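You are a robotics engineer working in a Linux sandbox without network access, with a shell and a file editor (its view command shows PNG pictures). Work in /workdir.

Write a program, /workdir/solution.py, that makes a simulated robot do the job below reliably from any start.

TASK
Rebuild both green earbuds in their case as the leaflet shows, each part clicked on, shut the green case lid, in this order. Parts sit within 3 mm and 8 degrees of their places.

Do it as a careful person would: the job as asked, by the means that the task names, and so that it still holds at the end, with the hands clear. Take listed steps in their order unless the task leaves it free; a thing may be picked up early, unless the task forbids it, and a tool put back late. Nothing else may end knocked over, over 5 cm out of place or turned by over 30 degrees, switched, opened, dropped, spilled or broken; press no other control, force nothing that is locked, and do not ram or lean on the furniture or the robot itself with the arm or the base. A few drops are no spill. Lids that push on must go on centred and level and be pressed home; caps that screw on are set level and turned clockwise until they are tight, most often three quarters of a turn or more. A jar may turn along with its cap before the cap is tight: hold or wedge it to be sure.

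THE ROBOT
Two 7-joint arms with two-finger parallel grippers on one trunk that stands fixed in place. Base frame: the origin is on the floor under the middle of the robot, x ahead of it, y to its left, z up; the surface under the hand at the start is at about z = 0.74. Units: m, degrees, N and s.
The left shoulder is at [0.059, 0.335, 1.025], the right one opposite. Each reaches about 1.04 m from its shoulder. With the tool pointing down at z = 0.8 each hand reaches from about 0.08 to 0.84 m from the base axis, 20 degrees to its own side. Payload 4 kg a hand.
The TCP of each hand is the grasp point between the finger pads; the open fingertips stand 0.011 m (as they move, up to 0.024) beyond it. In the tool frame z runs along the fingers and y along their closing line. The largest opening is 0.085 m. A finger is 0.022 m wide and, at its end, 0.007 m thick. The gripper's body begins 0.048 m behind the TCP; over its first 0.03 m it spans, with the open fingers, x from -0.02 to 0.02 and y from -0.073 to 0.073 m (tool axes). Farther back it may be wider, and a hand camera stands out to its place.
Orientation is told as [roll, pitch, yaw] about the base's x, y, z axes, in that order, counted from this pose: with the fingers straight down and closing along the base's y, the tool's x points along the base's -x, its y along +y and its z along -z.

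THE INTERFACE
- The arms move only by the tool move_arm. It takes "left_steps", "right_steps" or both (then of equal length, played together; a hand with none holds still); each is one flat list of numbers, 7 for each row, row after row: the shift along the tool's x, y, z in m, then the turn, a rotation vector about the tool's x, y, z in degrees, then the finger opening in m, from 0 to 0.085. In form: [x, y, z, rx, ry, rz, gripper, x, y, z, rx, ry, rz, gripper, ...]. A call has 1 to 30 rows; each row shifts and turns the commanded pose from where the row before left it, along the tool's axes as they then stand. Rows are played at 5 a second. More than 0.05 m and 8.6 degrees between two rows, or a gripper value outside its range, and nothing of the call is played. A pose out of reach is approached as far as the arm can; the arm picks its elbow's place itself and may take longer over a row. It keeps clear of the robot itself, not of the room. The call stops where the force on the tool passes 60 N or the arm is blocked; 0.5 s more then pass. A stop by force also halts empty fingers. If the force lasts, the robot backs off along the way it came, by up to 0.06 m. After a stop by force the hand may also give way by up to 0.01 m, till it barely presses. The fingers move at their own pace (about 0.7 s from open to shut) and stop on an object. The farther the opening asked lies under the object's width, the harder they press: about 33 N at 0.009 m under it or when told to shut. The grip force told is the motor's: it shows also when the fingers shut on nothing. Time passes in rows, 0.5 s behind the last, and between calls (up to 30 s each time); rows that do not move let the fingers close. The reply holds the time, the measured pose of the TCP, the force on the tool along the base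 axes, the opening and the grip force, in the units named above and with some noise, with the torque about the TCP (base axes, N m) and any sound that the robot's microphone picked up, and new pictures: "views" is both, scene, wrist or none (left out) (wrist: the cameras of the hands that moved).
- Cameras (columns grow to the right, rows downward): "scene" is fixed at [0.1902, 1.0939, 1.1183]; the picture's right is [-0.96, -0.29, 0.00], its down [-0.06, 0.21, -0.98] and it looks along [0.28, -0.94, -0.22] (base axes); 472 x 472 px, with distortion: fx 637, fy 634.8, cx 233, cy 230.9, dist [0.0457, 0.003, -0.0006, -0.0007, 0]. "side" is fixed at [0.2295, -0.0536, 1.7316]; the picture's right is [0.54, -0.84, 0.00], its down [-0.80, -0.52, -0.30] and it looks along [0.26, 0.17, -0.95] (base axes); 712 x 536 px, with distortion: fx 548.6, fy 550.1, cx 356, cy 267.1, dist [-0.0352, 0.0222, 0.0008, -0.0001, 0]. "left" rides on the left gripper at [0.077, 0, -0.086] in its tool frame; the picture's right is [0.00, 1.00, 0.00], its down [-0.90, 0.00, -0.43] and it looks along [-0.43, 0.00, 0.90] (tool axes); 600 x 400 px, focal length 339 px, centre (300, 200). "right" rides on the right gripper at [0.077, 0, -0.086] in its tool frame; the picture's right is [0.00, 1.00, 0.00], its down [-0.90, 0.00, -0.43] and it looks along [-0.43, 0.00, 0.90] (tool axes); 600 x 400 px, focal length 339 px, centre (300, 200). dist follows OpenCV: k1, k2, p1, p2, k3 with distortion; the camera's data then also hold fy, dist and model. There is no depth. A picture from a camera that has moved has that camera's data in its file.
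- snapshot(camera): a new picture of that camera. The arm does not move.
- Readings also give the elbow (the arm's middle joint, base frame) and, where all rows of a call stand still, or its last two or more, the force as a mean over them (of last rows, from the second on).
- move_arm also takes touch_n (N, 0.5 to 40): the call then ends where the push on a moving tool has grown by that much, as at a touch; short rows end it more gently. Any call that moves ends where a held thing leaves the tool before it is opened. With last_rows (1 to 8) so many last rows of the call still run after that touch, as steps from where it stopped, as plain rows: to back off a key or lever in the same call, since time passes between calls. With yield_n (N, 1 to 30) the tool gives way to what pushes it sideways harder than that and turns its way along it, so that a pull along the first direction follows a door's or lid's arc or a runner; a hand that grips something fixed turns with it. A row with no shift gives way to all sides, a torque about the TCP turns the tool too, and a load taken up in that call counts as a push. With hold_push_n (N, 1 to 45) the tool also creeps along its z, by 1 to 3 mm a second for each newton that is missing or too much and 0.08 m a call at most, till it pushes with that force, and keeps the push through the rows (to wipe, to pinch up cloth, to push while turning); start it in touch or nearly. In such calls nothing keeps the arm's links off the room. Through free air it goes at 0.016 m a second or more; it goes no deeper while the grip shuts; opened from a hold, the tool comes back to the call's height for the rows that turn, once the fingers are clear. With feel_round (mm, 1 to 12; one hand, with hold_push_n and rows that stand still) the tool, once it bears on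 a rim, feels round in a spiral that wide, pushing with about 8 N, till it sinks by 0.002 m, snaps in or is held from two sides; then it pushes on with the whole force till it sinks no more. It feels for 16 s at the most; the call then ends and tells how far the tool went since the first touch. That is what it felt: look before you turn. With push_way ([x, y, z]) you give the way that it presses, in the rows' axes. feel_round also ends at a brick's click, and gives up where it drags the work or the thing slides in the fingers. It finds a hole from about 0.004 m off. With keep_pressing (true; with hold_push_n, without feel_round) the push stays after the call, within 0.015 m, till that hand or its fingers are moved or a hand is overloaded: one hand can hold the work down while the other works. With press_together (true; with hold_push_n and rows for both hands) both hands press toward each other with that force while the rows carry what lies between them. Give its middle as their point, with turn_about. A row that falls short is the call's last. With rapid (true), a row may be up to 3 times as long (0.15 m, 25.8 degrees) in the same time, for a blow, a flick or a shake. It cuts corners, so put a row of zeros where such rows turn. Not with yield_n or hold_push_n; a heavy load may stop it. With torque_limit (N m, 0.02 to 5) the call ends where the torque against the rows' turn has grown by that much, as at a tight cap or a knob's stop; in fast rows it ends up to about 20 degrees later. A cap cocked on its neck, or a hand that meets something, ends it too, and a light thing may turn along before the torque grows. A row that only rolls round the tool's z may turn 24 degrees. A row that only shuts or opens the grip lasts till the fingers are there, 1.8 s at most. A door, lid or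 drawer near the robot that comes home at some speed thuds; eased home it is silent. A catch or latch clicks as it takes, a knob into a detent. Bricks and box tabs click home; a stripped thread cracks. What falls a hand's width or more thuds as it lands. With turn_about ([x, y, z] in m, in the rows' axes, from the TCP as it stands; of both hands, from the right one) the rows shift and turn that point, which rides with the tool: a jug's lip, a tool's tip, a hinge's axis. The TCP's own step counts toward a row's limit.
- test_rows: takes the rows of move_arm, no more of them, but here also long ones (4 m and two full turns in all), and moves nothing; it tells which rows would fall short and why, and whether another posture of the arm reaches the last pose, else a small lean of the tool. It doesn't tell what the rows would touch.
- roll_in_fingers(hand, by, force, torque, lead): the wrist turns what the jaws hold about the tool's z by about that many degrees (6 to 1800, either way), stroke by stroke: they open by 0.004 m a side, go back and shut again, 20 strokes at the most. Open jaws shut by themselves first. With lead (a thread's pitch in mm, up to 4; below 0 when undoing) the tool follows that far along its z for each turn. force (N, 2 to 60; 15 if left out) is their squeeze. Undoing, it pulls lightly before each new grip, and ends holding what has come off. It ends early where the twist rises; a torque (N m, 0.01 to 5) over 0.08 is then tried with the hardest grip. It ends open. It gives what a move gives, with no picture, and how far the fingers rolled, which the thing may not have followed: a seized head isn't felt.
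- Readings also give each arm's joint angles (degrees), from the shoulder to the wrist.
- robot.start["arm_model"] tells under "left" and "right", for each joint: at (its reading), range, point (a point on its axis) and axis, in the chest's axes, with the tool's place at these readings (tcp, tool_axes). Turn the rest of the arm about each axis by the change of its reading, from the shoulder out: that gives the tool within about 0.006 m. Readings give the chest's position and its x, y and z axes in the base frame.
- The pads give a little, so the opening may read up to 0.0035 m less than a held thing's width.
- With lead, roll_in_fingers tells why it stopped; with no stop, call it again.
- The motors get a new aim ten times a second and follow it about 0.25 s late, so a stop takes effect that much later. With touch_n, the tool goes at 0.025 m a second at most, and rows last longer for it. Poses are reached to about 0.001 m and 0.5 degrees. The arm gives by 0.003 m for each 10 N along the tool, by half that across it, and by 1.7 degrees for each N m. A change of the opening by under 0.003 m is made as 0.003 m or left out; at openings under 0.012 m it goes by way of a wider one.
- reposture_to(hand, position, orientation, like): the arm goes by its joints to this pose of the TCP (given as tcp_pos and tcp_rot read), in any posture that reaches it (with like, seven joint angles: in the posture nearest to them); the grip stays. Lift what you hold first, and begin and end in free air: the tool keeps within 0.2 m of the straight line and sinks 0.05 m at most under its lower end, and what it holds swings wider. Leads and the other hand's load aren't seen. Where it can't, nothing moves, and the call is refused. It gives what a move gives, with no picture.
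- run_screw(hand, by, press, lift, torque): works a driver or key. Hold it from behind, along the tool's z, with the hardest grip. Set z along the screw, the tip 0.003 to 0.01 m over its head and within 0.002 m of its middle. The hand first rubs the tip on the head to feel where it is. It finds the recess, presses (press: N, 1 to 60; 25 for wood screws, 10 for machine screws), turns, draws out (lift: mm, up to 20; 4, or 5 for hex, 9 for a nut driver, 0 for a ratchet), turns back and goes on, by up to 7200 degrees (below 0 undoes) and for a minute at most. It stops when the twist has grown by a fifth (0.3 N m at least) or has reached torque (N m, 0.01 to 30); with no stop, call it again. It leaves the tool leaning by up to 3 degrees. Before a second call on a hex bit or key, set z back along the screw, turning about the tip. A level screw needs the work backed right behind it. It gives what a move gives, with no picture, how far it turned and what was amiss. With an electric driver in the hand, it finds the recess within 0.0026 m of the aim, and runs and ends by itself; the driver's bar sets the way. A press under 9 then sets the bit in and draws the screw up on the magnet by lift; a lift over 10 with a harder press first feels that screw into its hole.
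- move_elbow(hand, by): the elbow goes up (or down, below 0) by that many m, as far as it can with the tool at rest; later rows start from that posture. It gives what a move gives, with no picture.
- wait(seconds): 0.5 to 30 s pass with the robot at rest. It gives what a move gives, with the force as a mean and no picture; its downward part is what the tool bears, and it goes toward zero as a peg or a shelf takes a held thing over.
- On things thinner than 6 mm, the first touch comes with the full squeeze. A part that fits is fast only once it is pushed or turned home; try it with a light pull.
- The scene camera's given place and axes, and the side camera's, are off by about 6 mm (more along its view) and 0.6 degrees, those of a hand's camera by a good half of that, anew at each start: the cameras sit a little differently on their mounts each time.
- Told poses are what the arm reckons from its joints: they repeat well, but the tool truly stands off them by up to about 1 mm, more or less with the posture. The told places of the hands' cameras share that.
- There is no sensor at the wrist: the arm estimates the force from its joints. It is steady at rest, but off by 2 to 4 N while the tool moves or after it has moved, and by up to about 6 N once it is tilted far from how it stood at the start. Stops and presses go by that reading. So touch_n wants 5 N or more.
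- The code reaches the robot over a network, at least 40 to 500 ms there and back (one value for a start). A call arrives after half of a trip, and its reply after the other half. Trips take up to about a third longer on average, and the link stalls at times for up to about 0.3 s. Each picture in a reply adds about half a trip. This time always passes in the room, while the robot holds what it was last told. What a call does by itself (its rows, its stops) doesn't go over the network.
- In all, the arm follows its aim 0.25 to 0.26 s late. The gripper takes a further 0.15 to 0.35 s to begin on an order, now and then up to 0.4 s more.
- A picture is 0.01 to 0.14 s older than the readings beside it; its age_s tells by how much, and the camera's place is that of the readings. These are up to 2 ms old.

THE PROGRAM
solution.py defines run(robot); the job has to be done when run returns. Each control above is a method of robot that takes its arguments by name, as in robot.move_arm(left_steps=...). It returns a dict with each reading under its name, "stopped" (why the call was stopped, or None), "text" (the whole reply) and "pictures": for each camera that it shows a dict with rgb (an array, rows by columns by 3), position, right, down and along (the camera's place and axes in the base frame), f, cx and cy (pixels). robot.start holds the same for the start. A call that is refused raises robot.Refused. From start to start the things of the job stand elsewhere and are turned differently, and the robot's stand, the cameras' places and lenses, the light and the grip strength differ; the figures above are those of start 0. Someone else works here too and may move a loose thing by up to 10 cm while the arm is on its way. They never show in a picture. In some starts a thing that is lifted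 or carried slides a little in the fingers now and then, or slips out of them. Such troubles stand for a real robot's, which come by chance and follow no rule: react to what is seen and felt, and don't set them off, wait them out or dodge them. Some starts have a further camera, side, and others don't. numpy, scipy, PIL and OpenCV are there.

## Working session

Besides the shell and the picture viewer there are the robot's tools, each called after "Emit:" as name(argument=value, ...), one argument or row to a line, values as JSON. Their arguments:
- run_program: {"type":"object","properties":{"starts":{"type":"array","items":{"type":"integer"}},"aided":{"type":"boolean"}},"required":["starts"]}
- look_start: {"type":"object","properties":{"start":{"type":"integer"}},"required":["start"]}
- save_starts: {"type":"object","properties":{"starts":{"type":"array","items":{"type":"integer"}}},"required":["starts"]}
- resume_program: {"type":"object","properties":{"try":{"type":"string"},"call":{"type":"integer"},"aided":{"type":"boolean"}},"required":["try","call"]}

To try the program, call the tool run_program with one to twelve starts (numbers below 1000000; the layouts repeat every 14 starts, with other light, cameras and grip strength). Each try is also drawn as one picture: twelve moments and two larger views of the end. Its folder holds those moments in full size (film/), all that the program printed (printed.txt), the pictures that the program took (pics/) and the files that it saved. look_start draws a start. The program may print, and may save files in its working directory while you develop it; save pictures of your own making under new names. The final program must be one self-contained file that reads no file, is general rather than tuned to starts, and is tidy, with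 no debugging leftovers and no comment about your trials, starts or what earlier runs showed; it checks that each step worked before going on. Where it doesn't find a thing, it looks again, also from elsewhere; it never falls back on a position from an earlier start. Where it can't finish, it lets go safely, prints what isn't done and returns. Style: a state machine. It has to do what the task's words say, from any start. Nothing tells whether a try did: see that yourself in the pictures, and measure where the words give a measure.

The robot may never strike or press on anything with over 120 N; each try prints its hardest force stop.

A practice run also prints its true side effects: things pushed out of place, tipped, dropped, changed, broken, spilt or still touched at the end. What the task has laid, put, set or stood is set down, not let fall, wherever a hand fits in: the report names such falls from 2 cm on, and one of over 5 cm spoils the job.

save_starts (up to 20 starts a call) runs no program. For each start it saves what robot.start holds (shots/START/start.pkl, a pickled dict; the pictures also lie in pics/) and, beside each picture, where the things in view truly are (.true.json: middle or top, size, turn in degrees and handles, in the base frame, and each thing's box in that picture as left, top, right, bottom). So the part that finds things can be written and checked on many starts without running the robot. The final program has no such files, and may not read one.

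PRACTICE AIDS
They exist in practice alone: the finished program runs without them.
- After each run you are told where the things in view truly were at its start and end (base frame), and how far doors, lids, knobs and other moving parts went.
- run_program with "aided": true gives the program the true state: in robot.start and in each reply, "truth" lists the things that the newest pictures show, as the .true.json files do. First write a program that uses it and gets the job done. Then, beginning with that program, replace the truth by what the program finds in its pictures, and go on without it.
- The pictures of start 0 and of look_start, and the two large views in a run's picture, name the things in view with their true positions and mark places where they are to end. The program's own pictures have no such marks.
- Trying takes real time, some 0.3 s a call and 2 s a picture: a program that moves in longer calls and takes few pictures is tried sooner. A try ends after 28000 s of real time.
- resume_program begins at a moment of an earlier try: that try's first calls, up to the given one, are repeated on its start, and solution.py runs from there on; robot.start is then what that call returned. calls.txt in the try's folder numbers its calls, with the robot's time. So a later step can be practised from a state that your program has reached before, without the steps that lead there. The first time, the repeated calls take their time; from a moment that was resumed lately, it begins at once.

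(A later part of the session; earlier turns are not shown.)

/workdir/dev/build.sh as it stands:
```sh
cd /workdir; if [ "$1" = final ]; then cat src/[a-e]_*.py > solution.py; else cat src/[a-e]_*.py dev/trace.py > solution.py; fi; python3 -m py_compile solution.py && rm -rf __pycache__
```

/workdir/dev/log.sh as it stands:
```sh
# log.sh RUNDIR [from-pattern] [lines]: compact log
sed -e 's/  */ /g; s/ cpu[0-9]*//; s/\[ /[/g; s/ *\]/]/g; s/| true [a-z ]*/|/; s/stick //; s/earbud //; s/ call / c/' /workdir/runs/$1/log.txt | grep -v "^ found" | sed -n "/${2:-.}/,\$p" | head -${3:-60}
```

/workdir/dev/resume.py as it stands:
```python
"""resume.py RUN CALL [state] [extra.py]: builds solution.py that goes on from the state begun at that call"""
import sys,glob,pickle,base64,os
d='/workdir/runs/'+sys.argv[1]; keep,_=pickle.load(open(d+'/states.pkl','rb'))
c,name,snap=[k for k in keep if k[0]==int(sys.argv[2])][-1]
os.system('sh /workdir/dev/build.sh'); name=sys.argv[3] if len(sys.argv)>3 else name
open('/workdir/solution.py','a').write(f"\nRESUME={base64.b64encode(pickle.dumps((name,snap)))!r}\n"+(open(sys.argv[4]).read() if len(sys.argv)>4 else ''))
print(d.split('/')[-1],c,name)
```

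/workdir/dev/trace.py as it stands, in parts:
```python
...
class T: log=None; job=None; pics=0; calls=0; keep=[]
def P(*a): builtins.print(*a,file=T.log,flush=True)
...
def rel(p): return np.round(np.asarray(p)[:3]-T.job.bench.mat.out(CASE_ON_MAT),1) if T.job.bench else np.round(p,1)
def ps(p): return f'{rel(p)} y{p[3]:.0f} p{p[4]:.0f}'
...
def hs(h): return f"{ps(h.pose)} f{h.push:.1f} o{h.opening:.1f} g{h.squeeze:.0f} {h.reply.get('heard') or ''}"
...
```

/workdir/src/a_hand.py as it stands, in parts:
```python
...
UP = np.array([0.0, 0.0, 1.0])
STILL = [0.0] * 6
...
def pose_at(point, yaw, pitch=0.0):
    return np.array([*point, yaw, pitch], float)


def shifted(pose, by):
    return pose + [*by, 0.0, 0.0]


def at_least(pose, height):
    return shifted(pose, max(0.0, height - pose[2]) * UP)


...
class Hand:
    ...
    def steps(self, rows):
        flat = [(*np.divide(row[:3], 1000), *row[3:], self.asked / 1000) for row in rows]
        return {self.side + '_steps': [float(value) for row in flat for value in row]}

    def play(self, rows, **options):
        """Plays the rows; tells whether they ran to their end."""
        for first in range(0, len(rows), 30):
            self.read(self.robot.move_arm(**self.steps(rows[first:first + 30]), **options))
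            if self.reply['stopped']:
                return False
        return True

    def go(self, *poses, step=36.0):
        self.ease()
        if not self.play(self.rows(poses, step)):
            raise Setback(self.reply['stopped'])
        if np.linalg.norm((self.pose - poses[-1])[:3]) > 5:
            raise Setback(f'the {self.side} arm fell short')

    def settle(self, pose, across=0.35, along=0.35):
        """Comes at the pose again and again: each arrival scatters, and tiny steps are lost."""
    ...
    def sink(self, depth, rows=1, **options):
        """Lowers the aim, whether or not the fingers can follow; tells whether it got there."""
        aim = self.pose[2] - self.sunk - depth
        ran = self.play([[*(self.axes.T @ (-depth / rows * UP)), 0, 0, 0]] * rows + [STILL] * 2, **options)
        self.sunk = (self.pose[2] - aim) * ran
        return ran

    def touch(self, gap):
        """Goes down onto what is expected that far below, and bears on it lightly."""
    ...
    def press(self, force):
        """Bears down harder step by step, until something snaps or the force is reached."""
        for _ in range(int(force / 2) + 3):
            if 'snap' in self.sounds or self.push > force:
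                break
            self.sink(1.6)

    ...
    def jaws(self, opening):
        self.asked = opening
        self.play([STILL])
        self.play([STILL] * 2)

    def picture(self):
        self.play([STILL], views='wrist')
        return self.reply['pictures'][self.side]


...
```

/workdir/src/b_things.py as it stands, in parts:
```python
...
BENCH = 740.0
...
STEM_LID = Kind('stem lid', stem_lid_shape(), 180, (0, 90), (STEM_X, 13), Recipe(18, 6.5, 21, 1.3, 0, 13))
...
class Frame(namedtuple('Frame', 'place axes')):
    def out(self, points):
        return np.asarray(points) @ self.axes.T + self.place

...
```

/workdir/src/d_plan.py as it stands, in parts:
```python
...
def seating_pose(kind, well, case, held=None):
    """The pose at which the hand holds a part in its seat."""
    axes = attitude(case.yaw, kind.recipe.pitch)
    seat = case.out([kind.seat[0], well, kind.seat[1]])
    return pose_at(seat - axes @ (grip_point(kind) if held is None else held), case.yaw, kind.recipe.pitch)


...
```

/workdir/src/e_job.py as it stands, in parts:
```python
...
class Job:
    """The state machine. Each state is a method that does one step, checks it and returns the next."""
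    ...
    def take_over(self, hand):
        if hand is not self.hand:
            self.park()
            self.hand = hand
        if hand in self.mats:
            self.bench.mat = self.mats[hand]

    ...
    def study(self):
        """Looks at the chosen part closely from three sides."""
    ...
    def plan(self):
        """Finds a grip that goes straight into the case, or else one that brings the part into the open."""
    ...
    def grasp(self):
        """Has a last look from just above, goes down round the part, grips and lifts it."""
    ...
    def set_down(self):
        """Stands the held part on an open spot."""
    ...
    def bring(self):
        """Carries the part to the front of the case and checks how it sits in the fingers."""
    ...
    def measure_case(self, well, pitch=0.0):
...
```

```bash
cd /workdir && cat > dev/x_lid.py <<'E'
def experiment(j):
    h=j.hand; case=j.bench.case; j.steps=j.steps[:1]; Job.shut_lid=lambda j:None; Job.press_home=lambda j:None; Job.recover=lambda j:None
    j.release=pose_at(case.out([-60,0,5.3]),TURN); j.set_down()
    if OTHER:
        j.part=[p for p in j.bench.loose if p.kind is STEM_LID and p is not j.part][0]; j.take_over(j.hands[1])
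        f=recipe_grips; globals()['recipe_grips']=lambda *a:f(*a)[::-1]
    return j.study
Job.experiment=experiment
E
(cat dev/x_lid.py; echo "TURN=180; OTHER=False") > /tmp/x.py; python3 dev/resume.py 031_start2 700 experiment /tmp/x.py
```

```text
031_start2 700 experiment
```

Emit:
resume_program(
  try="031_start2",
  call=700,
  aided=true,
)

```text
start 2: the program ran to its end; ended at 1020 s after 80 calls; force stops 0; side effects: none; picture: runs/037_start2/film.png
truly, at the start (base frame, m): earbud body middle [0.639, 0.098, 0.745], turned -34.0 degrees; earbud body middle [0.65, 0.257, 0.742], turned 164.0 degrees; stick battery middle [0.531, 0.089, 0.746], turned -69.0 degrees; stem board middle [0.516, 0.186, 0.745], turned -78.0 degrees; stem lid middle [0.599, 0.182, 0.747], turned -104.0 degrees; earbud speaker middle [0.412, 0.099, 0.743], turned 166.0 degrees; earbud dome middle [0.594, -0.082, 0.751], turned 101.0 degrees; soft ear tip middle [0.397, 0.156, 0.744], turned -42.0 degrees; stick battery middle [0.477, -0.054, 0.746], turned -82.0 degrees; stem board middle [0.531, -0.029, 0.746], turned -108.0 degrees; stem lid middle [0.546, -0.127, 0.747], turned -85.0 degrees; earbud speaker middle [0.591, -0.232, 0.743], turned -107.0 degrees; earbud dome middle [0.417, -0.143, 0.747], turned 17.0 degrees; soft ear tip middle [0.495, 0.114, 0.748], turned -8.0 degrees; green case lid middle [0.611, 0.03, 0.777], turned to 106.0 degrees (shut 0.0, open 106.0); green earbud case middle [0.558, 0.03, 0.748], turned -90.0 degrees
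truly, at the end (base frame, m): earbud body middle [0.56, 0.016, 0.751], turned 180.0 degrees; earbud body middle [0.56, 0.044, 0.751], turned 180.0 degrees; stem lid middle [0.569, 0.044, 0.756], turned 0.0 degrees; earbud speaker middle [0.412, 0.099, 0.743], turned 166.0 degrees; earbud dome middle [0.594, -0.082, 0.751], turned 101.0 degrees; soft ear tip middle [0.397, 0.156, 0.744], turned -42.0 degrees; stick battery middle [0.569, 0.016, 0.753], turned -180.0 degrees; stem board middle [0.569, 0.016, 0.756], turned 179.0 degrees; stem lid middle [0.546, -0.127, 0.747], turned -85.0 degrees; earbud speaker middle [0.591, -0.232, 0.743], turned -107.0 degrees; earbud dome middle [0.417, -0.143, 0.747], turned 17.0 degrees; soft ear tip middle [0.495, 0.114, 0.748], turned -8.0 degrees; green case lid middle [0.612, 0.03, 0.777], turned to 106.0 degrees (shut 0.0, open 106.0); green earbud case middle [0.558, 0.03, 0.748], turned -90.0 degrees; orange lead middle [0.42, -0.462, 0.742]; purple lead middle [0.42, -0.344, 0.742]
truly, parts that move: green case lid turns from 0 (shut) to 106 (open) degrees: 106 at the start, 106 to 106 on the way, 106 at the end
```

```bash
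cd /workdir && sh dev/log.sh 037_start2 . 40 | cut -c1-150
```

```text
set_down l stem lid c0 t919
 touch [-59.9 0.5 4.9] y180 p-0 f4.3 o9.7 g10 
 jaws 20.0 [-59.9 0.5 4.9] y180 p-0 f1.7 o20.3 g0 
study l stem lid c8 t933
 seen stem lid [-58.5 0.6 7.] y-1 t0 s194 m0.97 True 3 pic3 |[-59.4 -0.6 7.] y0.0 T0
 grip left [-58.5 0.6 5.3] y-1 p0 o18.0 sq6.5 floor 744.0 held [0. 0. 1.3] -> False
grasp l stem lid c23 t950
 shifted m1.00 s196 [-0.01 -0.25] pic4
 touch [-58.7 -0.1 4.2] y-1 p-0 f3.5 o18.3 g0 
 jaws 6.5 [-59. 0.2 5.9] y-1 p0 f2.7 o9.7 g12 
bring l stem lid c44 t976
 inhand [-1. 0.4] pic5 |[-75.4 -40.6 39.] y0.0 T1 [-74.4 -39.8 39.2]
insert l stem lid c50 t982
 outline [-0.2 -0.1] -0.2 0.95 pic6
 touch [10.9 12.8 14.4] y-0 p-0 f4.3 o9.7 g12 
 heard pop c73 [11.7 12.7 11.8] y-0 p-0 f12.8
 press [11.7 12.6 11.8] y-0 p-0 f15.8 o9.7 g12 < pop >
 heard snap c76 [10.4 12.1 12.1] y-0 p-0 f3.3
 jaws 21.0 [10.4 12.3 12.1] y-0 p-0 f3.3 o21.1 g0 
 done pic7 |[9.6 13.4 16.] y0.0 T0
end c80 1
```

```bash
cd /workdir && grep -v "Not done" runs/032_start2/log.txt | cut -c1-330; for r in 013_start4 013_start8 016_start4 016_start8 017_start4 017_start8 028_start1; do echo $r; ls runs/$r | tr '\n' ' '; grep -i -E "lid" runs/$r/printed.txt | head -8 | cut -c1-200; done
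```

```text
insert l stem lid call 0 t919 cpu1
    outline [-0.1 -0.1] -0.3 0.96 pic1
      . [10.6 13.2 20.7] y-0 p-0 [-1.7 -0.3  1.2] o9.7 g10 
      . [11.  13.2 13.8] y-0 p-0 [-1.4  0.2  2. ] o9.7 g10 stopped in row 11 (left hand): the force on the tool changed by as much as was asked; the 
      . [11.4 13.1 13.6] y-0 p-0 [-1.6  0.2  4.4] o9.7 g10 
    touch [11.4 13.1 13.6] y-0 p-0 f4.4 o9.7 g10 
      . [11.7 13.1 13.5] y-0 p-0 [-1.7  0.7  5.8] o9.7 g10 
      . [11.9 13.3 13.5] y-0 p-0 [-1.9  0.3  7.5] o9.7 g10 
      . [12.2 13.3 13. ] y-0 p-0 [-2.7  0.5  9.8] o9.7 g10 
      . [12.4 13.2 12.4] y-0 p-0 [-3.1  1.5 11. ] o9.7 g10 
      . [12.5 12.7 11.7] y-0 p-0 [-3.8  2.5 13. ] o9.7 g11 
      . [12.4 12.6 11.6] y-0 p-1 [-3.5  2.3 14.7] o9.7 g11 
    press [12.4 12.6 11.6] y-0 p-1 f14.7 o9.7 g11  <  >
      . [11.3 13.2 12. ] y-0 p-0 [-0.5 -2.4  3.9] o9.7 g10 
      . [11.1 12.6 12.1] y-0 p-0 [-0.4 -2.   2.6] o21.1 g0 
      . [11.1 12.7 12. ] y-0 p-0 [-0.5 -1.9  2.9] o21.1 g0 
    jaws 21.0 [11.1 12.7 12. ] y-0 p-0 f2.9 o21.1 g0 
   T earbud body [  0.6 -14.6  11. ] -180.0 0 [0.749, 0.754]
   T earbud body [ 0.6 13.4 11. ] -180.0 0 [0.749, 0.754]
   T stem lid [ 9.6 13.4 16. ] -180.0 0 [0.753, 0.758]
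press_home l stem lid call 16 t940 cpu1
      . [10.7 12.9 23.4] y-0 p0 [-3.4 -0.5  0.7] o0.0 g24 
      . [11.9 13.  18.2] y-0 p0 [-1.2 -1.   1.3] o0.0 g22 stopped in row 12 (left hand): the force on the tool changed by as much as was asked; the 
      . [12.2 12.9 17.9] y-0 p0 [-1.4 -0.9  3.2] o0.0 g21 
    touch [12.2 12.9 17.9] y-0 p0 f3.2 o0.0 g21 
      . [12.4 12.5 17.7] y-0 p0 [-3.  -0.8  4.6] o0.0 g22 
      . [12.3 12.5 17.6] y-0 p0 [-2.1 -0.7  6.8] o0.0 g22 
      . [12.4 12.3 17.4] y-0 p0 [-2.9 -0.3  9.2] o0.0 g22 
      . [12.5 12.1 17.3] y-0 p0 [-3.7  0.  10.4] o0.0 g22 
      . [12.5 11.8 17. ] y-0 p0 [-4.6  0.8 13.9] o0.0 g22 
      . [12.5 11.6 16.9] y-0 p0 [-5.6  0.9 17.2] o0.0 g22 
      . [12.7 11.5 16.8] y-0 p0 [-7.2  0.9 20.4] o0.0 g22 
      . [12.6 11.4 16.7] y-0 p0 [-5.4  1.5 19.5] o0.0 g22 
      . [12.8 11.4 16.6] y-0 p0 [-7.1  1.4 24.7] o0.0 g22 
    press [12.8 11.4 16.6] y-0 p0 f24.7 o0.0 g22  <  >
      . [11.8 12.1 17.9] y-0 p0 [-1.6  1.1  5.9] o0.0 g22 
the stem lid did not go home
   T earbud body [  0.6 -14.6  11. ] 180.0 0 [0.749, 0.754]
   T earbud body [ 0.6 13.4 11. ] 180.0 0 [0.749, 0.754]
   T stem lid [10.6 13.4 16. ] -180.0 0 [0.753, 0.758]
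      . [10.6 13.6 15.6] y-0 p0 [-2.  -1.3  1.2] o17.9 g0 
      . [10.8 13.4 14.5] y-0 p-0 [-2.4 -0.9  2.1] o9.7 g10 
      . [10.8 13.5 14.4] y-0 p-0 [-2.3 -0.9  2.2] o9.7 g10 
    jaws 6.5 [10.8 13.5 14.4] y-0 p-0 f2.2 o9.7 g10 
      . [11.2 12.6 26. ] y0 p0 [-2.5 -0.9 -0.1] o9.7 g11 
      . [11.1 12.8 25.8] y0 p0 [-2.5 -1.  -0.1] o9.7 g11 
   T earbud body [  0.6 -14.6  11. ] 180.0 0 [0.749, 0.754]
   T earbud body [ 0.6 12.4 11. ] -179.0 0 [0.749, 0.754]
   T stem lid [10.6 12.4 27. ] -180.0 1 [0.764, 0.77]
end call 40 cpu 1
013_start4
calls.txt film film.png log.txt pics printed.txt solution.py 013_start8
calls.txt film film.png log.txt pics printed.txt solution.py 016_start4
calls.txt film film.png log.txt pics printed.txt solution.py 016_start8
calls.txt film film.png log.txt pics printed.txt solution.py 017_start4
calls.txt film film.png log.txt pics printed.txt solution.py 017_start8
calls.txt film film.png log.txt pics printed.txt solution.py 028_start1
calls.txt film film.png log.txt pics printed.txt solution.py states.pkl Not done: shutting the lid.
```

```bash
cd /workdir && cat > dev/x_lid.py <<'E'
def experiment(j):
    h=j.hand; case=j.bench.case
    def attempt(dx=0,dy=0):
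        j.study(); j.plan(); j.grasp(); j.bring(); h=j.hand; j.measure_case(13.5)
        s=shifted(seating_pose(STEM_LID,13.5,j.bench.case,j.grip.held.place),[dx,dy,0]); h.go(at_least(s,h.pose[2]),shifted(s,6*UP),step=10.); h.settle(shifted(s,6*UP),across=.25,along=.8); h.sounds=''; h.touch(6); out=[]
        for _ in range(6):
            out.append(f'{h.pose[2]-s[2]:.1f}/{h.push:.0f}')
            if 'snap' in h.sounds or h.push>7.5: break
            h.sink(1.0)
        P('put',dx,dy,*out,h.sounds.strip(),'seat',ps(s))
        if 'snap' in h.sounds: return True
        h.go(at_least(h.pose,BENCH+38),step=4.)
    j.release=pose_at(case.out([-60,0,5.3]),0); j.set_down()
    for d in ((0,0),(0.6,0),(-0.6,0)):
        if attempt(*d): return
        j.release=pose_at(case.out([-60,0,5.3]),0); j.set_down()
    j.part=[p for p in j.bench.loose if p.kind is STEM_LID and p is not j.part][0]; j.take_over(j.hands[1])
    f=recipe_grips; globals()['recipe_grips']=lambda *a:f(*a)[::-1]
    attempt()
Job.experiment=experiment
E
python3 dev/resume.py 031_start2 700 experiment dev/x_lid.py
```

```text
031_start2 700 experiment
```

Emit:
resume_program(
  try="031_start2",
  call=700,
  aided=true,
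)

```text
start 2: the program ran to its end; ended at 1780 s after 699 calls; force stops 0; side effects: none; picture: runs/038_start2/film.png
truly, at the start (base frame, m): earbud body middle [0.639, 0.098, 0.745], turned -34.0 degrees; earbud body middle [0.65, 0.257, 0.742], turned 164.0 degrees; stick battery middle [0.531, 0.089, 0.746], turned -69.0 degrees; stem board middle [0.516, 0.186, 0.745], turned -78.0 degrees; stem lid middle [0.599, 0.182, 0.747], turned -104.0 degrees; earbud speaker middle [0.412, 0.099, 0.743], turned 166.0 degrees; earbud dome middle [0.594, -0.082, 0.751], turned 101.0 degrees; soft ear tip middle [0.397, 0.156, 0.744], turned -42.0 degrees; stick battery middle [0.477, -0.054, 0.746], turned -82.0 degrees; stem board middle [0.531, -0.029, 0.746], turned -108.0 degrees; stem lid middle [0.546, -0.127, 0.747], turned -85.0 degrees; earbud speaker middle [0.591, -0.232, 0.743], turned -107.0 degrees; earbud dome middle [0.417, -0.143, 0.747], turned 17.0 degrees; soft ear tip middle [0.495, 0.114, 0.748], turned -8.0 degrees; green case lid middle [0.611, 0.03, 0.777], turned to 106.0 degrees (shut 0.0, open 106.0); green earbud case middle [0.558, 0.03, 0.748], turned -90.0 degrees
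truly, at the end (base frame, m): earbud body middle [0.56, 0.017, 0.751], turned -180.0 degrees; earbud body middle [0.559, 0.044, 0.751], turned -180.0 degrees; stem lid middle [0.569, 0.044, 0.756], turned 1.0 degrees; earbud speaker middle [0.412, 0.099, 0.743], turned 166.0 degrees; earbud dome middle [0.594, -0.082, 0.751], turned 101.0 degrees; soft ear tip middle [0.397, 0.156, 0.744], turned -42.0 degrees; stick battery middle [0.57, 0.017, 0.753], turned -180.0 degrees; stem board middle [0.57, 0.017, 0.756], turned 180.0 degrees; stem lid middle [0.57, 0.029, 0.752], turned 179.0 degrees; earbud speaker middle [0.591, -0.232, 0.743], turned -107.0 degrees; earbud dome middle [0.417, -0.143, 0.747], turned 17.0 degrees; soft ear tip middle [0.495, 0.114, 0.748], turned -8.0 degrees; green case lid middle [0.611, 0.03, 0.777], turned to 106.0 degrees (shut 0.0, open 106.0); orange lead middle [0.42, -0.462, 0.742]; purple lead middle [0.42, -0.344, 0.742]; orange wide plug middle [0.53, -0.436, 0.744], turned -90.0 degrees
truly, parts that move: green case lid turns from 0 (shut) to 106 (open) degrees: 106 at the start, 105.8 to 106 on the way, 106 at the end
experiment: the stem lid is no longer where it was seen
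press_home: the stem lid did not go home
press_home: the stem lid did not go home
No stem lid is in sight.
No stem lid is in sight.
No stem lid is in sight.
No stem lid is in sight.
```

```bash
cd /workdir && sh dev/log.sh 038_start2 . 90 | grep -E "^put|inhand|heard|!!|jaws 6.5" | cut -c1-150
```

```text
 jaws 6.5 [-60.7 0.3 5.4] y-1 p0 f0.7 o9.7 g12 
 inhand [-0.6 0.8] pic5 |[-77.4 -39.6 40.] y180.0 T1 [-76.1 -39.3 39.7]
put 0 0 2.1/4 2.0/5 2.0/5 1.9/9 seat [11.1 13. 14.4] y-0 p0
 jaws 6.5 [-60.7 -0.8 5.2] y0 p0 f-0.3 o9.7 g20 
 inhand [-1. 0.2] pic11 |[-75.4 -40.6 39.] y180.0 T0 [-74.8 -40.4 39.6]
put 0.6 0 3.6/5 3.5/6 3.5/6 3.1/8 seat [11.5 13.2 14.2] y-0 p0
 jaws 6.5 [-60.1 0.5 5.4] y0 p0 f0.8 o9.7 g20 
 inhand [-0.6 0.8] pic17 |[-77.4 -40.6 40.] y180.0 T3 [-75.7 -39.6 39.3]
put -0.6 0 2.5/6 2.4/6 2.3/6 2.2/7 2.2/8 seat [10.5 13. 14.4] y-0 p0
!! experiment: the stem lid is no longer where it was seen
 jaws 6.5 [-62.7 0.2 5.8] y180 p-0 f1.3 o9.7 g12 
 inhand [-0.9 0.2] pic35 |[-76.4 -40.6 39.] y0.0 T0 [-75.4 -39.6 39.3]
!! press_home: the stem lid did not go home
 jaws 6.5 [-11.4 -157.1 4.9] y-264 p0 f1.4 o9.7 g20 
 inhand [-0.9 0.4] pic50 |[-72.1 40.3 40.] y180.0 T0 [-72.1 40.7 39.9]
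```

```bash
cd /workdir && sh dev/log.sh 038_start2 "^put -0.6" 70 | grep -v -E "^(grasp|bring| shifted| outline)" | cut -c1-150 | head -44
```

```text
put -0.6 0 2.5/6 2.4/6 2.3/6 2.2/7 2.2/8 seat [10.5 13. 14.4] y-0 p0
set_down l stem lid c192 t1143
 touch [-60.6 -0.5 4.3] y-0 p0 f6.0 o9.7 g20 
 jaws 20.0 [-60.7 -0.4 4.4] y-0 p0 f3.1 o19.9 g0 
study r stem lid c203 t919
 seen stem lid [187.4 209.5 7.] y76 t0 s-0 m0.00 False 3 pic21 |[10.9 13.3 13.] y-179.0 T0
!! experiment: the stem lid is no longer where it was seen
recover r stem lid c213 t1178
survey r stem lid c214 t1180
study l stem lid c245 t1216
 seen stem lid [-61.3 -0.1 7.] y-1 t0 s194 m0.98 True 3 pic33 |[-62.4 -0.6 7.] y180.0 T0
 grip left [-61.3 -0.1 5.3] y179 p0 o15.5 sq6.5 floor 744.0 held [0. 0. 1.3] -> False
 touch [-62.3 -0.2 4.1] y180 p0 f3.3 o15.6 g1 
 jaws 6.5 [-62.7 0.2 5.8] y180 p-0 f1.3 o9.7 g12 
 inhand [-0.9 0.2] pic35 |[-76.4 -40.6 39.] y0.0 T0 [-75.4 -39.6 39.3]
insert l stem lid c282 t1266
 touch [11.4 13.1 14.1] y-0 p0 f4.3 o9.7 g12 
 press [12.7 12.8 12.3] y-0 p0 f14.2 o9.7 g13 < >
 jaws 21.0 [11.2 13.6 12.5] y-0 p0 f2.6 o21.1 g0 
press_home l stem lid c308 t1300
 touch [11. 12.9 17.9] y-0 p-0 f3.7 o0.0 g22 
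 press [12.6 11.7 16.7] y-0 p-0 f25.0 o0.0 g22 < >
!! press_home: the stem lid did not go home
recover l stem lid c325 t1322
survey l stem lid c328 t1325
study r stem lid c359 t1361
 seen stem lid [-11.5 -156.9 7.] y95 t0 s202 m0.99 True 3 pic48 |[-12.1 -156.7 7.] y-85.0 T0
 grip right [-11.5 -156.9 5.3] y-265 p0 o15.5 sq6.5 floor 744.0 held [0. 0. 1.3] -> False
 touch [-11.4 -156.9 3.7] y-264 p0 f2.3 o15.6 g0 
 jaws 6.5 [-11.4 -157.1 4.9] y-264 p0 f1.4 o9.7 g20 
 inhand [-0.9 0.4] pic50 |[-72.1 40.3 40.] y180.0 T0 [-72.1 40.7 39.9]
insert r stem lid c397 t1416
 touch [11.5 13.2 19.1] y-0 p0 f3.5 o9.7 g20 
 press [12.4 13.8 18.1] y-0 p-0 f13.8 o9.7 g20 < >
 jaws 21.0 [11.5 13.2 18.2] y-0 p0 f0.2 o21.1 g0 
press_home r stem lid c420 t1444
 touch [12.3 13.9 17.3] y-0 p0 f4.4 o0.0 g22 
 press [13.4 15.5 16.1] y-0 p-0 f26.2 o0.0 g22 < >
!! press_home: the stem lid did not go home
recover r stem lid c439 t1468
survey r stem lid c442 t1472
!! No stem lid is in sight.
survey l stem lid c473 t1507
!! No stem lid is in sight.
```

```bash
cd /workdir && cat > dev/x_wig.py <<'E'
def show(j,names=('stem lid','earbud body')):
    j.hand.picture(); c=j.bench.case.place
    P('   T','; '.join(f"{t['name'][-5:]} {rel(1000*np.array(t['centre']))} {t['yaw']:.0f} T{t['tilt']} {t.get('z_range','')}" for t in j.hand.reply['truth'] if t['name'] in names and np.linalg.norm(1000*np.array(t['centre'])-c-[0,13,0])<22))
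def experiment(j):
    h=j.hand; case=j.bench.case; pose=pose_at(case.out([11,13.5,19]),case.yaw); h.sounds=''
    h.jaws(0); h.go(at_least(pose,BENCH+40),shifted(pose,5*UP),step=10.); h.settle(shifted(pose,5*UP),across=.6,along=.8); h.touch(5); h.press(7)
    for d in ((-1,0),(-1,0),(-1,0),(1,0),(1,0),(1,0),(1,0),(1,0),(-1,0),(-1,0),(0,1),(0,1),(0,1),(0,-1),(0,-1),(0,-1),(0,-1),(0,-1)):
        h.play([[*(h.axes.T@[*d,0]),0,0,0],STILL,STILL]); P(d,hs(h),np.round(h.reply['left_wrist_force'],1))
        if 'snap' in h.sounds: break
    h.go(at_least(pose,BENCH+40),step=5.); show(j)
Job.experiment=experiment
E
python3 dev/resume.py 031_start2 723 experiment dev/x_wig.py
```

```text
031_start2 723 experiment
```

Emit:
resume_program(
  try="031_start2",
  call=723,
  aided=true,
)

```text
start 2: the program ran to its end; ended at 984 s after 28 calls; force stops 0; side effects: none; picture: runs/039_start2/film.png
truly, at the start (base frame, m): earbud body middle [0.639, 0.098, 0.745], turned -34.0 degrees; earbud body middle [0.65, 0.257, 0.742], turned 164.0 degrees; stick battery middle [0.531, 0.089, 0.746], turned -69.0 degrees; stem board middle [0.516, 0.186, 0.745], turned -78.0 degrees; stem lid middle [0.599, 0.182, 0.747], turned -104.0 degrees; earbud speaker middle [0.412, 0.099, 0.743], turned 166.0 degrees; earbud dome middle [0.594, -0.082, 0.751], turned 101.0 degrees; soft ear tip middle [0.397, 0.156, 0.744], turned -42.0 degrees; stick battery middle [0.477, -0.054, 0.746], turned -82.0 degrees; stem board middle [0.531, -0.029, 0.746], turned -108.0 degrees; stem lid middle [0.546, -0.127, 0.747], turned -85.0 degrees; earbud speaker middle [0.591, -0.232, 0.743], turned -107.0 degrees; earbud dome middle [0.417, -0.143, 0.747], turned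 17.0 degrees; soft ear tip middle [0.495, 0.114, 0.748], turned -8.0 degrees; green case lid middle [0.611, 0.03, 0.777], turned to 106.0 degrees (shut 0.0, open 106.0); green earbud case middle [0.558, 0.03, 0.748], turned -90.0 degrees
truly, at the end (base frame, m): earbud body middle [0.56, 0.017, 0.751], turned 180.0 degrees; earbud body middle [0.56, 0.043, 0.751], turned 179.0 degrees; stem lid middle [0.57, 0.043, 0.756], turned -180.0 degrees; earbud speaker middle [0.412, 0.099, 0.743], turned 166.0 degrees; earbud dome middle [0.594, -0.082, 0.751], turned 101.0 degrees; soft ear tip middle [0.397, 0.156, 0.744], turned -42.0 degrees; stick battery middle [0.57, 0.016, 0.753], turned -180.0 degrees; stem board middle [0.57, 0.016, 0.756], turned 179.0 degrees; stem lid middle [0.546, -0.127, 0.747], turned -85.0 degrees; earbud speaker middle [0.591, -0.232, 0.743], turned -107.0 degrees; earbud dome middle [0.417, -0.143, 0.747], turned 17.0 degrees; soft ear tip middle [0.495, 0.114, 0.748], turned -8.0 degrees; green case lid middle [0.612, 0.03, 0.777], turned to 106.0 degrees (shut 0.0, open 106.0); green earbud case middle [0.559, 0.03, 0.748], turned -90.0 degrees; leaflet middle [0.797, 0.05, 0.873], turned -92.0 degrees; orange lead middle [0.42, -0.462, 0.742]
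truly, parts that move: green case lid turns from 0 (shut) to 106 (open) degrees: 106 at the start, 106 to 106 on the way, 106 at the end
```

```bash
cd /workdir && sh dev/log.sh 039_start2 . 40 | cut -c1-150
```

```text
 touch [11.7 12. 17.7] y-0 p0 f4.9 o0.0 g22 
 press [12.2 11.7 17.5] y-1 p-0 f9.7 o0.0 g22 < >
(-1, 0) [11.7 11.6 17.8] y-1 p-0 f8.5 o0.0 g22 [0. -0.2 8.5]
(-1, 0) [10.9 11.5 17.5] y-1 p-0 f9.4 o0.0 g22 [-0.8 0. 9.4]
(-1, 0) [10.4 11.6 17.6] y-1 p-0 f8.8 o0.0 g22 [-0.3 0. 8.8]
(1, 0) [10.5 11.5 17.5] y-1 p-0 f10.2 o0.0 g22 [-1.4 -0.1 10.2]
(1, 0) [10.6 11.5 17.5] y-1 p-0 f8.8 o0.0 g22 [-1.7 -0.1 8.8]
(1, 0) [11.8 11.5 17.2] y-0 p-0 f10.4 o0.0 g22 [-2.6 -1.1 10.4]
(1, 0) [12.7 11.4 17.3] y-1 p0 f10.0 o0.0 g22 [-3.3 -0.5 10.]
(1, 0) [13. 11.3 17.2] y-1 p0 f10.8 o0.0 g22 [-4.3 -0.1 10.8]
(-1, 0) [12.7 11.3 17.3] y-0 p-0 f9.7 o0.0 g22 [-2.3 -0.6 9.7]
(-1, 0) [12.7 11.3 17.3] y-0 p-0 f8.7 o0.0 g22 [-2.3 -0.4 8.7]
(0, 1) [12.6 11.9 17.3] y-1 p-0 f9.8 o0.0 g22 [-2.8 -1.7 9.8]
(0, 1) [12.2 12.5 17.6] y-1 p-0 f8.3 o0.0 g22 [-2.3 -1.6 8.3]
(0, 1) [12. 12.7 17.5] y-1 p-0 f8.9 o0.0 g22 [-2.5 -1.6 8.9]
(0, -1) [12. 12.9 17.5] y-1 p-0 f8.8 o0.0 g22 [-3. -1.2 8.8]
(0, -1) [12.1 12.7 17.5] y-1 p-0 f8.8 o0.0 g23 [-2.6 -0.5 8.8]
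(0, -1) [12.6 12. 17.7] y-0 p-0 f9.4 o0.0 g22 [-3.4 0.8 9.4]
(0, -1) [12.7 11.2 17.6] y-0 p0 f8.7 o0.0 g22 [-3.2 1.5 8.7]
(0, -1) [12.8 10.9 17.5] y-0 p0 f10.1 o0.0 g22 [-3.1 2.1 10.1]
 T body [0.6 12.4 11.] 179 T0 ; m lid [10.6 12.4 16.] -180 T0 
end c28 1
```

```bash
cd /workdir && cat > dev/x_wig.py <<'E'
def show(j,names=('stem lid','earbud body')):
    j.hand.picture(); c=j.bench.case.place
    P('   T','; '.join(f"{t['name'][-5:]} {rel(1000*np.array(t['centre']))} {t['yaw']:.0f} T{t['tilt']}" for t in j.hand.reply['truth'] if t['name'] in names and np.linalg.norm(1000*np.array(t['centre'])-c-[0,13,0])<22))
def experiment(j):
    h=j.hand; case=j.bench.case; pose=pose_at(case.out([11.3,13.6,14.5]),case.yaw); h.sounds=''
    h.jaws(16); h.go(shifted(pose,5*UP),step=10.); h.settle(pose,across=.25,along=.4); h.jaws(5.5)
    def mv(dz,n=1):
        h.play([[*(h.axes.T@[0,0,dz/n]),0,0,0]]*n+[STILL]*2); return f"{h.pose[2]-BENCH:.1f}/{h.push:.0f}"
    for lift in (1.5,2.5,3.5,4.5,6):
        out=[mv(lift,3),'|',ps(h.pose)]; tot=0
        while h.push<8.5 and 'snap' not in h.sounds and tot<12: out.append(mv(-.8)); tot+=.8
        P(*out,hs(h)); mv(tot-lift)
        if 'snap' in h.sounds: break
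    show(j)
Job.experiment=experiment
E
python3 dev/resume.py 031_start2 723 experiment dev/x_wig.py
```

```text
031_start2 723 experiment
```

Emit:
resume_program(
  try="031_start2",
  call=723,
  aided=true,
)

```text
start 2: the program ran to its end; ended at 1053 s after 88 calls; force stops 0; side effects: eb cover0 is still touched; picture: runs/040_start2/film.png
truly, at the start (base frame, m): earbud body middle [0.639, 0.098, 0.745], turned -34.0 degrees; earbud body middle [0.65, 0.257, 0.742], turned 164.0 degrees; stick battery middle [0.531, 0.089, 0.746], turned -69.0 degrees; stem board middle [0.516, 0.186, 0.745], turned -78.0 degrees; stem lid middle [0.599, 0.182, 0.747], turned -104.0 degrees; earbud speaker middle [0.412, 0.099, 0.743], turned 166.0 degrees; earbud dome middle [0.594, -0.082, 0.751], turned 101.0 degrees; soft ear tip middle [0.397, 0.156, 0.744], turned -42.0 degrees; stick battery middle [0.477, -0.054, 0.746], turned -82.0 degrees; stem board middle [0.531, -0.029, 0.746], turned -108.0 degrees; stem lid middle [0.546, -0.127, 0.747], turned -85.0 degrees; earbud speaker middle [0.591, -0.232, 0.743], turned -107.0 degrees; earbud dome middle [0.417, -0.143, 0.747], turned 17.0 degrees; soft ear tip middle [0.495, 0.114, 0.748], turned -8.0 degrees; green case lid middle [0.611, 0.03, 0.777], turned to 106.0 degrees (shut 0.0, open 106.0); green earbud case middle [0.558, 0.03, 0.748], turned -90.0 degrees
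truly, at the end (base frame, m): earbud body middle [0.56, 0.016, 0.751], turned 180.0 degrees; earbud body middle [0.56, 0.043, 0.751], turned 179.0 degrees; stem lid middle [0.569, 0.043, 0.756], turned 180.0 degrees; earbud speaker middle [0.412, 0.099, 0.743], turned 166.0 degrees; earbud dome middle [0.594, -0.082, 0.751], turned 101.0 degrees; soft ear tip middle [0.397, 0.156, 0.744], turned -42.0 degrees; stick battery middle [0.569, 0.016, 0.753], turned 180.0 degrees; stem board middle [0.569, 0.016, 0.756], turned 179.0 degrees; stem lid middle [0.546, -0.127, 0.747], turned -85.0 degrees; earbud speaker middle [0.591, -0.232, 0.743], turned -107.0 degrees; earbud dome middle [0.417, -0.143, 0.747], turned 17.0 degrees; soft ear tip middle [0.495, 0.114, 0.748], turned -8.0 degrees; green case lid middle [0.612, 0.03, 0.777], turned to 106.0 degrees (shut 0.0, open 106.0); green earbud case middle [0.559, 0.03, 0.748], turned -90.0 degrees; leaflet middle [0.797, 0.05, 0.873], turned -92.0 degrees; orange lead middle [0.42, -0.462, 0.742]
truly, parts that move: green case lid turns from 0 (shut) to 106 (open) degrees: 106 at the start, 106 to 106 on the way, 106 at the end
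```

```bash
cd /workdir && sh dev/log.sh 040_start2 . 40 | cut -c1-220
```

```text
 jaws 5.5 [11.4 13.3 14.6] y-0 p0 f2.0 o9.7 g14 
15.6/2 | [11.4 13.3 15.6] y-0 p0 15.5/2 14.5/1 14.1/2 14.0/2 13.8/4 13.7/6 13.7/6 13.4/7 13.4/8 13.4/8 13.2/11 [12.4 13. 13.2] y-1 p-0 f11.2 o9.7 g14 
16.3/0 | [11.4 13.7 16.3] y-0 p0 16.2/-0 15.2/1 14.2/1 14.2/1 13.7/3 13.3/5 13.3/4 13.2/6 13.1/8 13.1/9 [12.4 13.2 13.1] y-1 p-0 f8.9 o9.7 g15 
17.8/1 | [10.9 13.4 17.8] y-0 p0 17.7/1 16.5/2 15.5/2 14.4/1 14.5/1 13.9/1 13.8/2 13.5/3 13.3/6 13.3/5 13.2/7 13.2/9 [12.2 13. 13.2] y-1 p-0 f8.6 o9.7 g14 
18.9/1 | [11.3 13.7 18.9] y-0 p0 17.7/2 17.0/0 17.0/0 15.8/3 15.0/1 14.2/3 13.9/4 13.8/5 13.2/7 13.2/5 13.3/8 13.2/8 [12.4 13. 13.2] y-1 p-0 f8.5 o9.7 g14 
19.9/0 | [11.9 13.5 19.9] y-0 p0 19.8/1 19.0/0 17.9/2 16.7/1 16.8/1 15.9/1 14.7/2 14.1/2 13.9/3 13.8/4 13.4/6 13.3/7 13.3/7 13.2/8 13.2/9 [12.1 12.7 13.2] y-1 p-0 f8.6 o9.7 g14 
 T body [0.6 12.4 11.] 179 T0; m lid [9.6 12.4 16.] 180 T2
end c88 1
```

```bash
cd /workdir && for r in 013_start4 013_start8 014_start4 015_start4 016_start4 016_start8 017_start4 017_start8 018_start4 019_start4; do echo "== $r $(wc -l < runs/$r/log.txt)"; grep -i -E "snap|pop" runs/$r/log.txt | sed 's/  */ /g' | cut -c1-90 | head -0; done; head -c 2500 runs/017_start8/log.txt
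```

```text
== 013_start4 88
== 013_start8 93
== 014_start4 20
== 015_start4 15
== 016_start4 67
== 016_start8 74
== 017_start4 77
== 017_start8 84
== 018_start4 18
== 019_start4 22
body c=[-75. -59.   6.] yaw=-30.0 tilt=0 z=[4. 9.] call 7.5
 touch -0.5
 grip 0.7 0.0095 9.8
 held c=[ 7. -4.  3.] yaw=-30.0 tilt=1 z=[55. 62.] o 0.0095 9.7
 contact [ 0.1  0.2 11.4]
 hold [] 11.3/4 11.1/8 p=[11.4 14.  35.7] f=[-2.5 -2.1  7.8] o=9.5  
 pressed c=[ 3. 14. 14.] yaw=-180.0 tilt=1 z=[11. 17.]
 left c=[ 2. 14. 11.] yaw=180.0 tilt=0 z=[ 9. 14.] []
 press p=[ 2.3 13.6 37.9] f=[-0.6 -0.1  1.3] o=0.0  
 push [] 13.1/4 13.0/8 12.9/10 12.8/17 12.5/20 12.4/17 12.4/24 p=[ 2.8 14.  37. ] f=[-5.4 -3.5 24.2] o=0.0  
 left c=[ 2. 14. 11.] yaw=180.0 tilt=0 z=[ 9. 14.] []
batt c=[-67.  39.   6.] yaw=-69.0 tilt=0 z=[4. 8.] call 83.5
 touch -0.2
 grip 1.0 0.0059 4.4
 held c=[-1.  1.  2.] yaw=-69.0 tilt=1 z=[55. 59.] o 0.0059 4.9
 contact [ 0.4  0.4 12.5]
 hold [] 12.3/4 12.2/6 p=[12.4 14.  36.8] f=[-1.3 -1.   6.2] o=5.9  
 pressed c=[12. 14. 14.] yaw=0.0 tilt=1 z=[12. 16.]
 left c=[11. 15. 14.] yaw=0.0 tilt=0 z=[12. 16.] []
 press p=[11.5 13.8 38.2] f=[-0.3 -0.2  1.5] o=0.0  
 push ['snap'] p=[11.5 13.8 38.2] f=[-0.3 -0.2  1.5] o=0.0  
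 left c=[11. 15. 13.] yaw=0.0 tilt=0 z=[11. 15.] ['snap']
board c=[-39.  59.   5.] yaw=-81.0 tilt=0 z=[4. 6.] call 132.6
 touch -0.3
 grip -0.1 0.0059 4.4
 held c=[-0.  1.  2.] yaw=-81.0 tilt=7 z=[54. 57.] o 0.0059 4.2
 contact [-0.2  0.4 12.6]
 hold ['snap'] p=[17.2 13.9 38.9] f=[-0.1  0.7  0.6] o=5.9  
 pressed c=[10. 13. 16.] yaw=0.0 tilt=0 z=[15. 17.]
 left c=[11. 13. 16.] yaw=0.0 tilt=0 z=[15. 17.] ['snap']
slid c=[  29. -153.    7.] yaw=-81.0 tilt=0 z=[4. 9.] call 171.2
 touch -0.4
 grip 0.8 0.0104 9.5
 held c=[-0. -0.  5.] yaw=-81.0 tilt=12 z=[56. 64.] o 0.0104 10.5
 contact [ 0.1 -0.4 11.4]
 hold [] 11.2/4 11.1/8 10.9/11 10.9/15 p=[11.  13.5 35.5] f=[-5.  -2.6 14.7] o=10.1  
 pressed c=[11. 13. 17.] yaw=0.0 tilt=8 z=[14. 21.]
 left c=[11. 13. 16.] yaw=0.0 tilt=0 z=[13. 18.] []
 press p=[11.7 14.  42.2] f=[-0.6 -0.2  1.9] o=0.0  
 push [] 17.3/4 17.1/7 16.7/10 16.6/13 16.4/16 16.3/20 16.2/23 16.0/25 p=[12.5 15.  40.6] f=[-4.1 -2.4 25.2] o=0.0  
 left c=[10. 13. 16.] yaw=1.0 tilt=0 z=[13. 18.] []
spk c=[-154. -224.    3.] yaw=94.0 tilt=0 z=[0. 6.] call 241.0
 touch -0.5
 grip 1.7 0.0124 10.2
 held c=[-0. -0.  2.] yaw=94.0 tilt=1 z=[55. 61.] o 0.0124 9.5
 contact [ 0.   0.3 13.5]
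 hold [] 13.4/4 13.3/7 p=[-10.8  13.9  37.9] f=[-1.2 -0.4  7.2] o=12.4  
 pressed c=[-11.  14.  16.] yaw=95.0 tilt=1 z=[12. 19.]
 left c=[-11.  13.  16.] yaw=95.0 tilt=0 z=[13. 19.] []
 press p=[-10.8  13.3  42.3] f=[-0.4 -0.1  1.3] o=0.0  
 push [
```

```bash
cd /workdir && for r in 013_start4 013_start8 016_start4 016_start8 017_start4 017_start8; do echo "== $r"; awk '/^(slid|dome)/{p=1} /^(spk|tip|body|batt|board)/{p=0} p' runs/$r/log.txt | grep -E "^(slid|dome)| hold| push| left" | sed 's/  */ /g; s/ p=.*//; s/call.*//' | cut -c1-110; done
```

```text
== 013_start4
slid c=[ 10. 155. 7.] yaw=-111.0 tilt=0 z=[4. 9.]
 left c=[10. 15. 16.] yaw=179.0 tilt=0 z=[13. 19.] ['snap']
dome c=[-63. 19. 11.] yaw=70.0 tilt=0 z=[ 4. 17.]
 left c=[-11. 13. 21.] yaw=71.0 tilt=0 z=[14. 27.] []
 left c=[-11. 13. 21.] yaw=74.0 tilt=0 z=[14. 27.] []
== 013_start8
slid c=[ 29. -153. 7.] yaw=-81.0 tilt=0 z=[4. 9.]
 left c=[11. 14. 16.] yaw=-179.0 tilt=0 z=[13. 19.] ['snap']
dome c=[ 37. 154. 11.] yaw=25.0 tilt=0 z=[ 4. 17.]
 left c=[-12. 13. 21.] yaw=25.0 tilt=0 z=[14. 27.] []
 left c=[-11. 14. 21.] yaw=26.0 tilt=0 z=[14. 27.] ['pop', 'snap']
== 016_start4
slid c=[ 10. 155. 7.] yaw=-111.0 tilt=0 z=[4. 9.] 
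 hold 12.1/3 11.9/6 11.6/10 11.4/11 11.3/17
 left c=[11. 14. 16.] yaw=-179.0 tilt=0 z=[13. 18.] []
 push 17.3/4 17.0/8 16.8/12 16.7/11 16.6/16 16.4/18 16.2/22
 left c=[10. 14. 16.] yaw=-180.0 tilt=0 z=[13. 18.] []
dome c=[-63. 19. 11.] yaw=70.0 tilt=0 z=[ 4. 17.] 
 hold 12.0/3 11.8/4 11.6/8 11.3/11 11.0/14 11.0/17
 left c=[-11. 13. 21.] yaw=74.0 tilt=0 z=[14. 27.] []
 push 25.9/4 25.6/8 25.4/18 25.3/12 25.5/20 25.4/16 25.3/18 25.3/30 25.4/34 25.3/28 25.3/33 24.9/46
 left c=[-11. 13. 21.] yaw=74.0 tilt=0 z=[14. 27.] []
== 016_start8
slid c=[ 29. -153. 7.] yaw=-81.0 tilt=0 z=[4. 9.] 
 hold 14.9/3 14.5/5 13.8/7 11.8/7 11.3/11 11.1/13 11.0/15
 left c=[13. 14. 17.] yaw=0.0 tilt=11 z=[12. 23.] []
 push 20.8/4 20.4/7 20.2/9 20.0/12 19.8/15 19.7/18 19.5/21
 left c=[12. 13. 18.] yaw=1.0 tilt=11 z=[12. 23.] []
dome c=[ 37. 154. 11.] yaw=25.0 tilt=0 z=[ 4. 17.] 
 hold 11.8/4 11.2/8 11.2/10 11.1/13 11.0/17
 left c=[-11. 13. 21.] yaw=27.0 tilt=0 z=[14. 27.] []
 push 25.7/4 25.3/8 25.0/11 24.9/11 25.2/16
 left c=[-11. 14. 21.] yaw=26.0 tilt=0 z=[14. 27.] ['pop, snap']
== 017_start4
slid c=[ 10. 155. 7.] yaw=-111.0 tilt=0 z=[4. 9.] 
 hold [] 16.0/5 15.6/8 14.8/9 13.8/10 11.4/11 11.2/14 11.1/16
 left c=[12. 15. 18.] yaw=-180.0 tilt=11 z=[13. 23.] []
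 push [] 20.5/3 20.2/5 20.1/8 19.8/11 19.6/15 19.5/17 19.2/20 19.2/21 19.0/25
 left c=[12. 14. 16.] yaw=180.0 tilt=0 z=[13. 18.] []
dome c=[-63. 19. 11.] yaw=70.0 tilt=0 z=[ 4. 17.] 
 hold [] 12.0/4 11.8/7 11.2/11 11.1/13 11.0/16
 left c=[-11. 13. 21.] yaw=71.0 tilt=0 z=[14. 27.] []
 push [] 25.8/3 25.5/6 25.2/10 25.1/12 24.8/15 24.7/19 24.5/23 24.4/26
 left c=[-10. 14. 21.] yaw=72.0 tilt=0 z=[14. 27.] []
== 017_start8
slid c=[ 29. -153. 7.] yaw=-81.0 tilt=0 z=[4. 9.] 
 hold [] 11.2/4 11.1/8 10.9/11 10.9/15
 left c=[11. 13. 16.] yaw=0.0 tilt=0 z=[13. 18.] []
 push [] 17.3/4 17.1/7 16.7/10 16.6/13 16.4/16 16.3/20 16.2/23 16.0/25
 left c=[10. 13. 16.] yaw=1.0 tilt=0 z=[13. 18.] []
dome c=[ 37. 154. 11.] yaw=25.0 tilt=0 z=[ 4. 17.] 
 hold [] 11.7/3 11.2/6 11.0/10 11.0/12 10.9/16
 left c=[-11. 13. 21.] yaw=26.0 tilt=0 z=[14. 27.] []
 push [] 25.8/3 25.7/4 25.5/6 25.6/18 25.0/16
 left c=[-11. 14. 21.] yaw=24.0 tilt=0 z=[14. 27.] ['pop, snap', 'snap']
```

```bash
cd /workdir && for r in 013_start4 016_start4 017_start4 013_start8 016_start8 017_start8; do echo "== $r"; grep -E "^[a-z]| left" runs/$r/log.txt | sed 's/  */ /g; s/ p=.*//; s/call.*//; s/tilt=/T/; s/yaw=/y/; s/\.0//g; s/\. / /g; s/\.\]/]/g' | awk '/^[a-z]/{printf "\n%s %s %s %s:", $1,$2,$3,$4; next} {sub(/ left c=/,""); printf " %s;", $0}' | cut -c1-190; echo; done
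```

```text
== 013_start4

body c=[-101 -172 6]: [ 2 13 11] y-180 T0 z=[ 9 14] [];
batt c=[36 62 6]:
board c=[-54 61 5]:
slid c=[ 10 155: [10 15 16] y179 T0 z=[13 19] ['snap'];
spk c=[-135 -29 3]: [-11 14 16] y142 T0 z=[13 19] []; [-10 13 15] y142 T0 z=[12 18] ['snap'];
dome c=[-63 19 11]: [-11 13 21] y71 T0 z=[14 27] []; [-11 13 21] y74 T0 z=[14 27] [];
tip c=[-139 22 4]: [-11 13 28] y-72 T0 z=[24 32] []; [-11 14 27] y-72 T0 z=[23 31] ['snap'];

== 016_start4

body c=[-101 -172 6]: [ 2 14 11] y-180 T0 z=[ 9 14] [];
batt c=[36 62 6]: [11 13 14] y180 T0 z=[12 16] []; [11 13 13] y-180 T0 z=[11 15] [];
board c=[-54 61 5]: [12 13 16] y178 T0 z=[15 17] []; [11 14 16] y179 T0 z=[15 17] [];
slid c=[ 10 155: [11 14 16] y-179 T0 z=[13 18] []; [10 14 16] y-180 T0 z=[13 18] [];
spk c=[-135 -29 3]: [-10 13 16] y141 T0 z=[13 19] []; [-10 14 15] y141 T0 z=[12 18] [];
dome c=[-63 19 11]: [-11 13 21] y74 T0 z=[14 27] []; [-11 13 21] y74 T0 z=[14 27] [];
tip c=[-139 22 4]:

== 017_start4

body c=[-101 -172 6]: [ 2 14 11] y180 T0 z=[ 9 14] []; [ 2 14 11] y180 T0 z=[ 9 14] [];
batt c=[36 62 6]:
board c=[-54 61 5]: [11 14 16] y-179 T0 z=[15 17] ['snap'];
slid c=[ 10 155: [12 15 18] y-180 T11 z=[13 23] []; [12 14 16] y180 T0 z=[13 18] [];
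spk c=[-135 -29 3]: [-11 13 16] y145 T0 z=[13 19] []; [-10 13 15] y144 T0 z=[12 18] ['snap'];
dome c=[-63 19 11]: [-11 13 21] y71 T0 z=[14 27] []; [-10 14 21] y72 T0 z=[14 27] [];
tip c=[-139 22 4]: [-11 13 28] y-73 T0 z=[24 32] []; [-11 14 27] y-74 T0 z=[23 31] ['snap'];
lid ['click']  :

== 013_start8

body c=[-75 -59 6]: [ 2 14 11] y179 T0 z=[ 9 14] [];
batt c=[-67 39 6]:
board c=[-39 59 5]:
slid c=[ 29 -153: [11 14 16] y-179 T0 z=[13 19] ['snap'];
spk c=[-154 -224 3]: [-12 13 16] y98 T0 z=[13 19] []; [-11 14 15] y98 T0 z=[12 18] ['snap'];
dome c=[ 37 154: [-12 13 21] y25 T0 z=[14 27] []; [-11 14 21] y26 T0 z=[14 27] ['pop', 'snap'];
tip c=[44 92 8]: [-12 11 29] y108 T33 z=[21 37] []; [-11 14 27] y108 T0 z=[23 31] ['snap, snap'];

== 016_start8

body c=[-75 -59 6]: [ 2 14 11] y-179 T0 z=[ 9 14] [];
batt c=[-67 39 6]: [11 13 14] y0 T0 z=[12 16] []; [11 14 13] y0 T0 z=[11 15] [];
board c=[-39 59 5]: [11 14 16] y0 T0 z=[15 17] []; [11 14 16] y0 T0 z=[15 17] [];
slid c=[ 29 -153: [13 14 17] y0 T11 z=[12 23] []; [12 13 18] y1 T11 z=[12 23] [];
spk c=[-154 -224 3]: [-11 13 16] y95 T0 z=[13 19] []; [-11 13 15] y96 T0 z=[12 18] [];
dome c=[ 37 154: [-11 13 21] y27 T0 z=[14 27] []; [-11 14 21] y26 T0 z=[14 27] ['pop, snap'];
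tip c=[44 92 8]: [-11 14 28] y108 T0 z=[24 32] []; [-11 14 27] y108 T0 z=[23 31] ['snap'];

== 017_start8

body c=[-75 -59 6]: [ 2 14 11] y180 T0 z=[ 9 14] []; [ 2 14 11] y180 T0 z=[ 9 14] [];
batt c=[-67 39 6]: [11 15 14] y0 T0 z=[12 16] []; [11 15 13] y0 T0 z=[11 15] ['snap'];
board c=[-39 59 5]: [11 13 16] y0 T0 z=[15 17] ['snap'];
slid c=[ 29 -153: [11 13 16] y0 T0 z=[13 18] []; [10 13 16] y1 T0 z=[13 18] [];
spk c=[-154 -224 3]: [-11 13 16] y95 T0 z=[13 19] []; [-11 14 15] y95 T0 z=[12 18] ['snap'];
dome c=[ 37 154: [-11 13 21] y26 T0 z=[14 27] []; [-11 14 21] y24 T0 z=[14 27] ['pop, snap', 'snap'];
tip c=[44 92 8]: [-10 14 28] y108 T0 z=[24 32] []; [-11 14 27] y108 T0 z=[23 31] ['snap'];
lid ['click']  :
```

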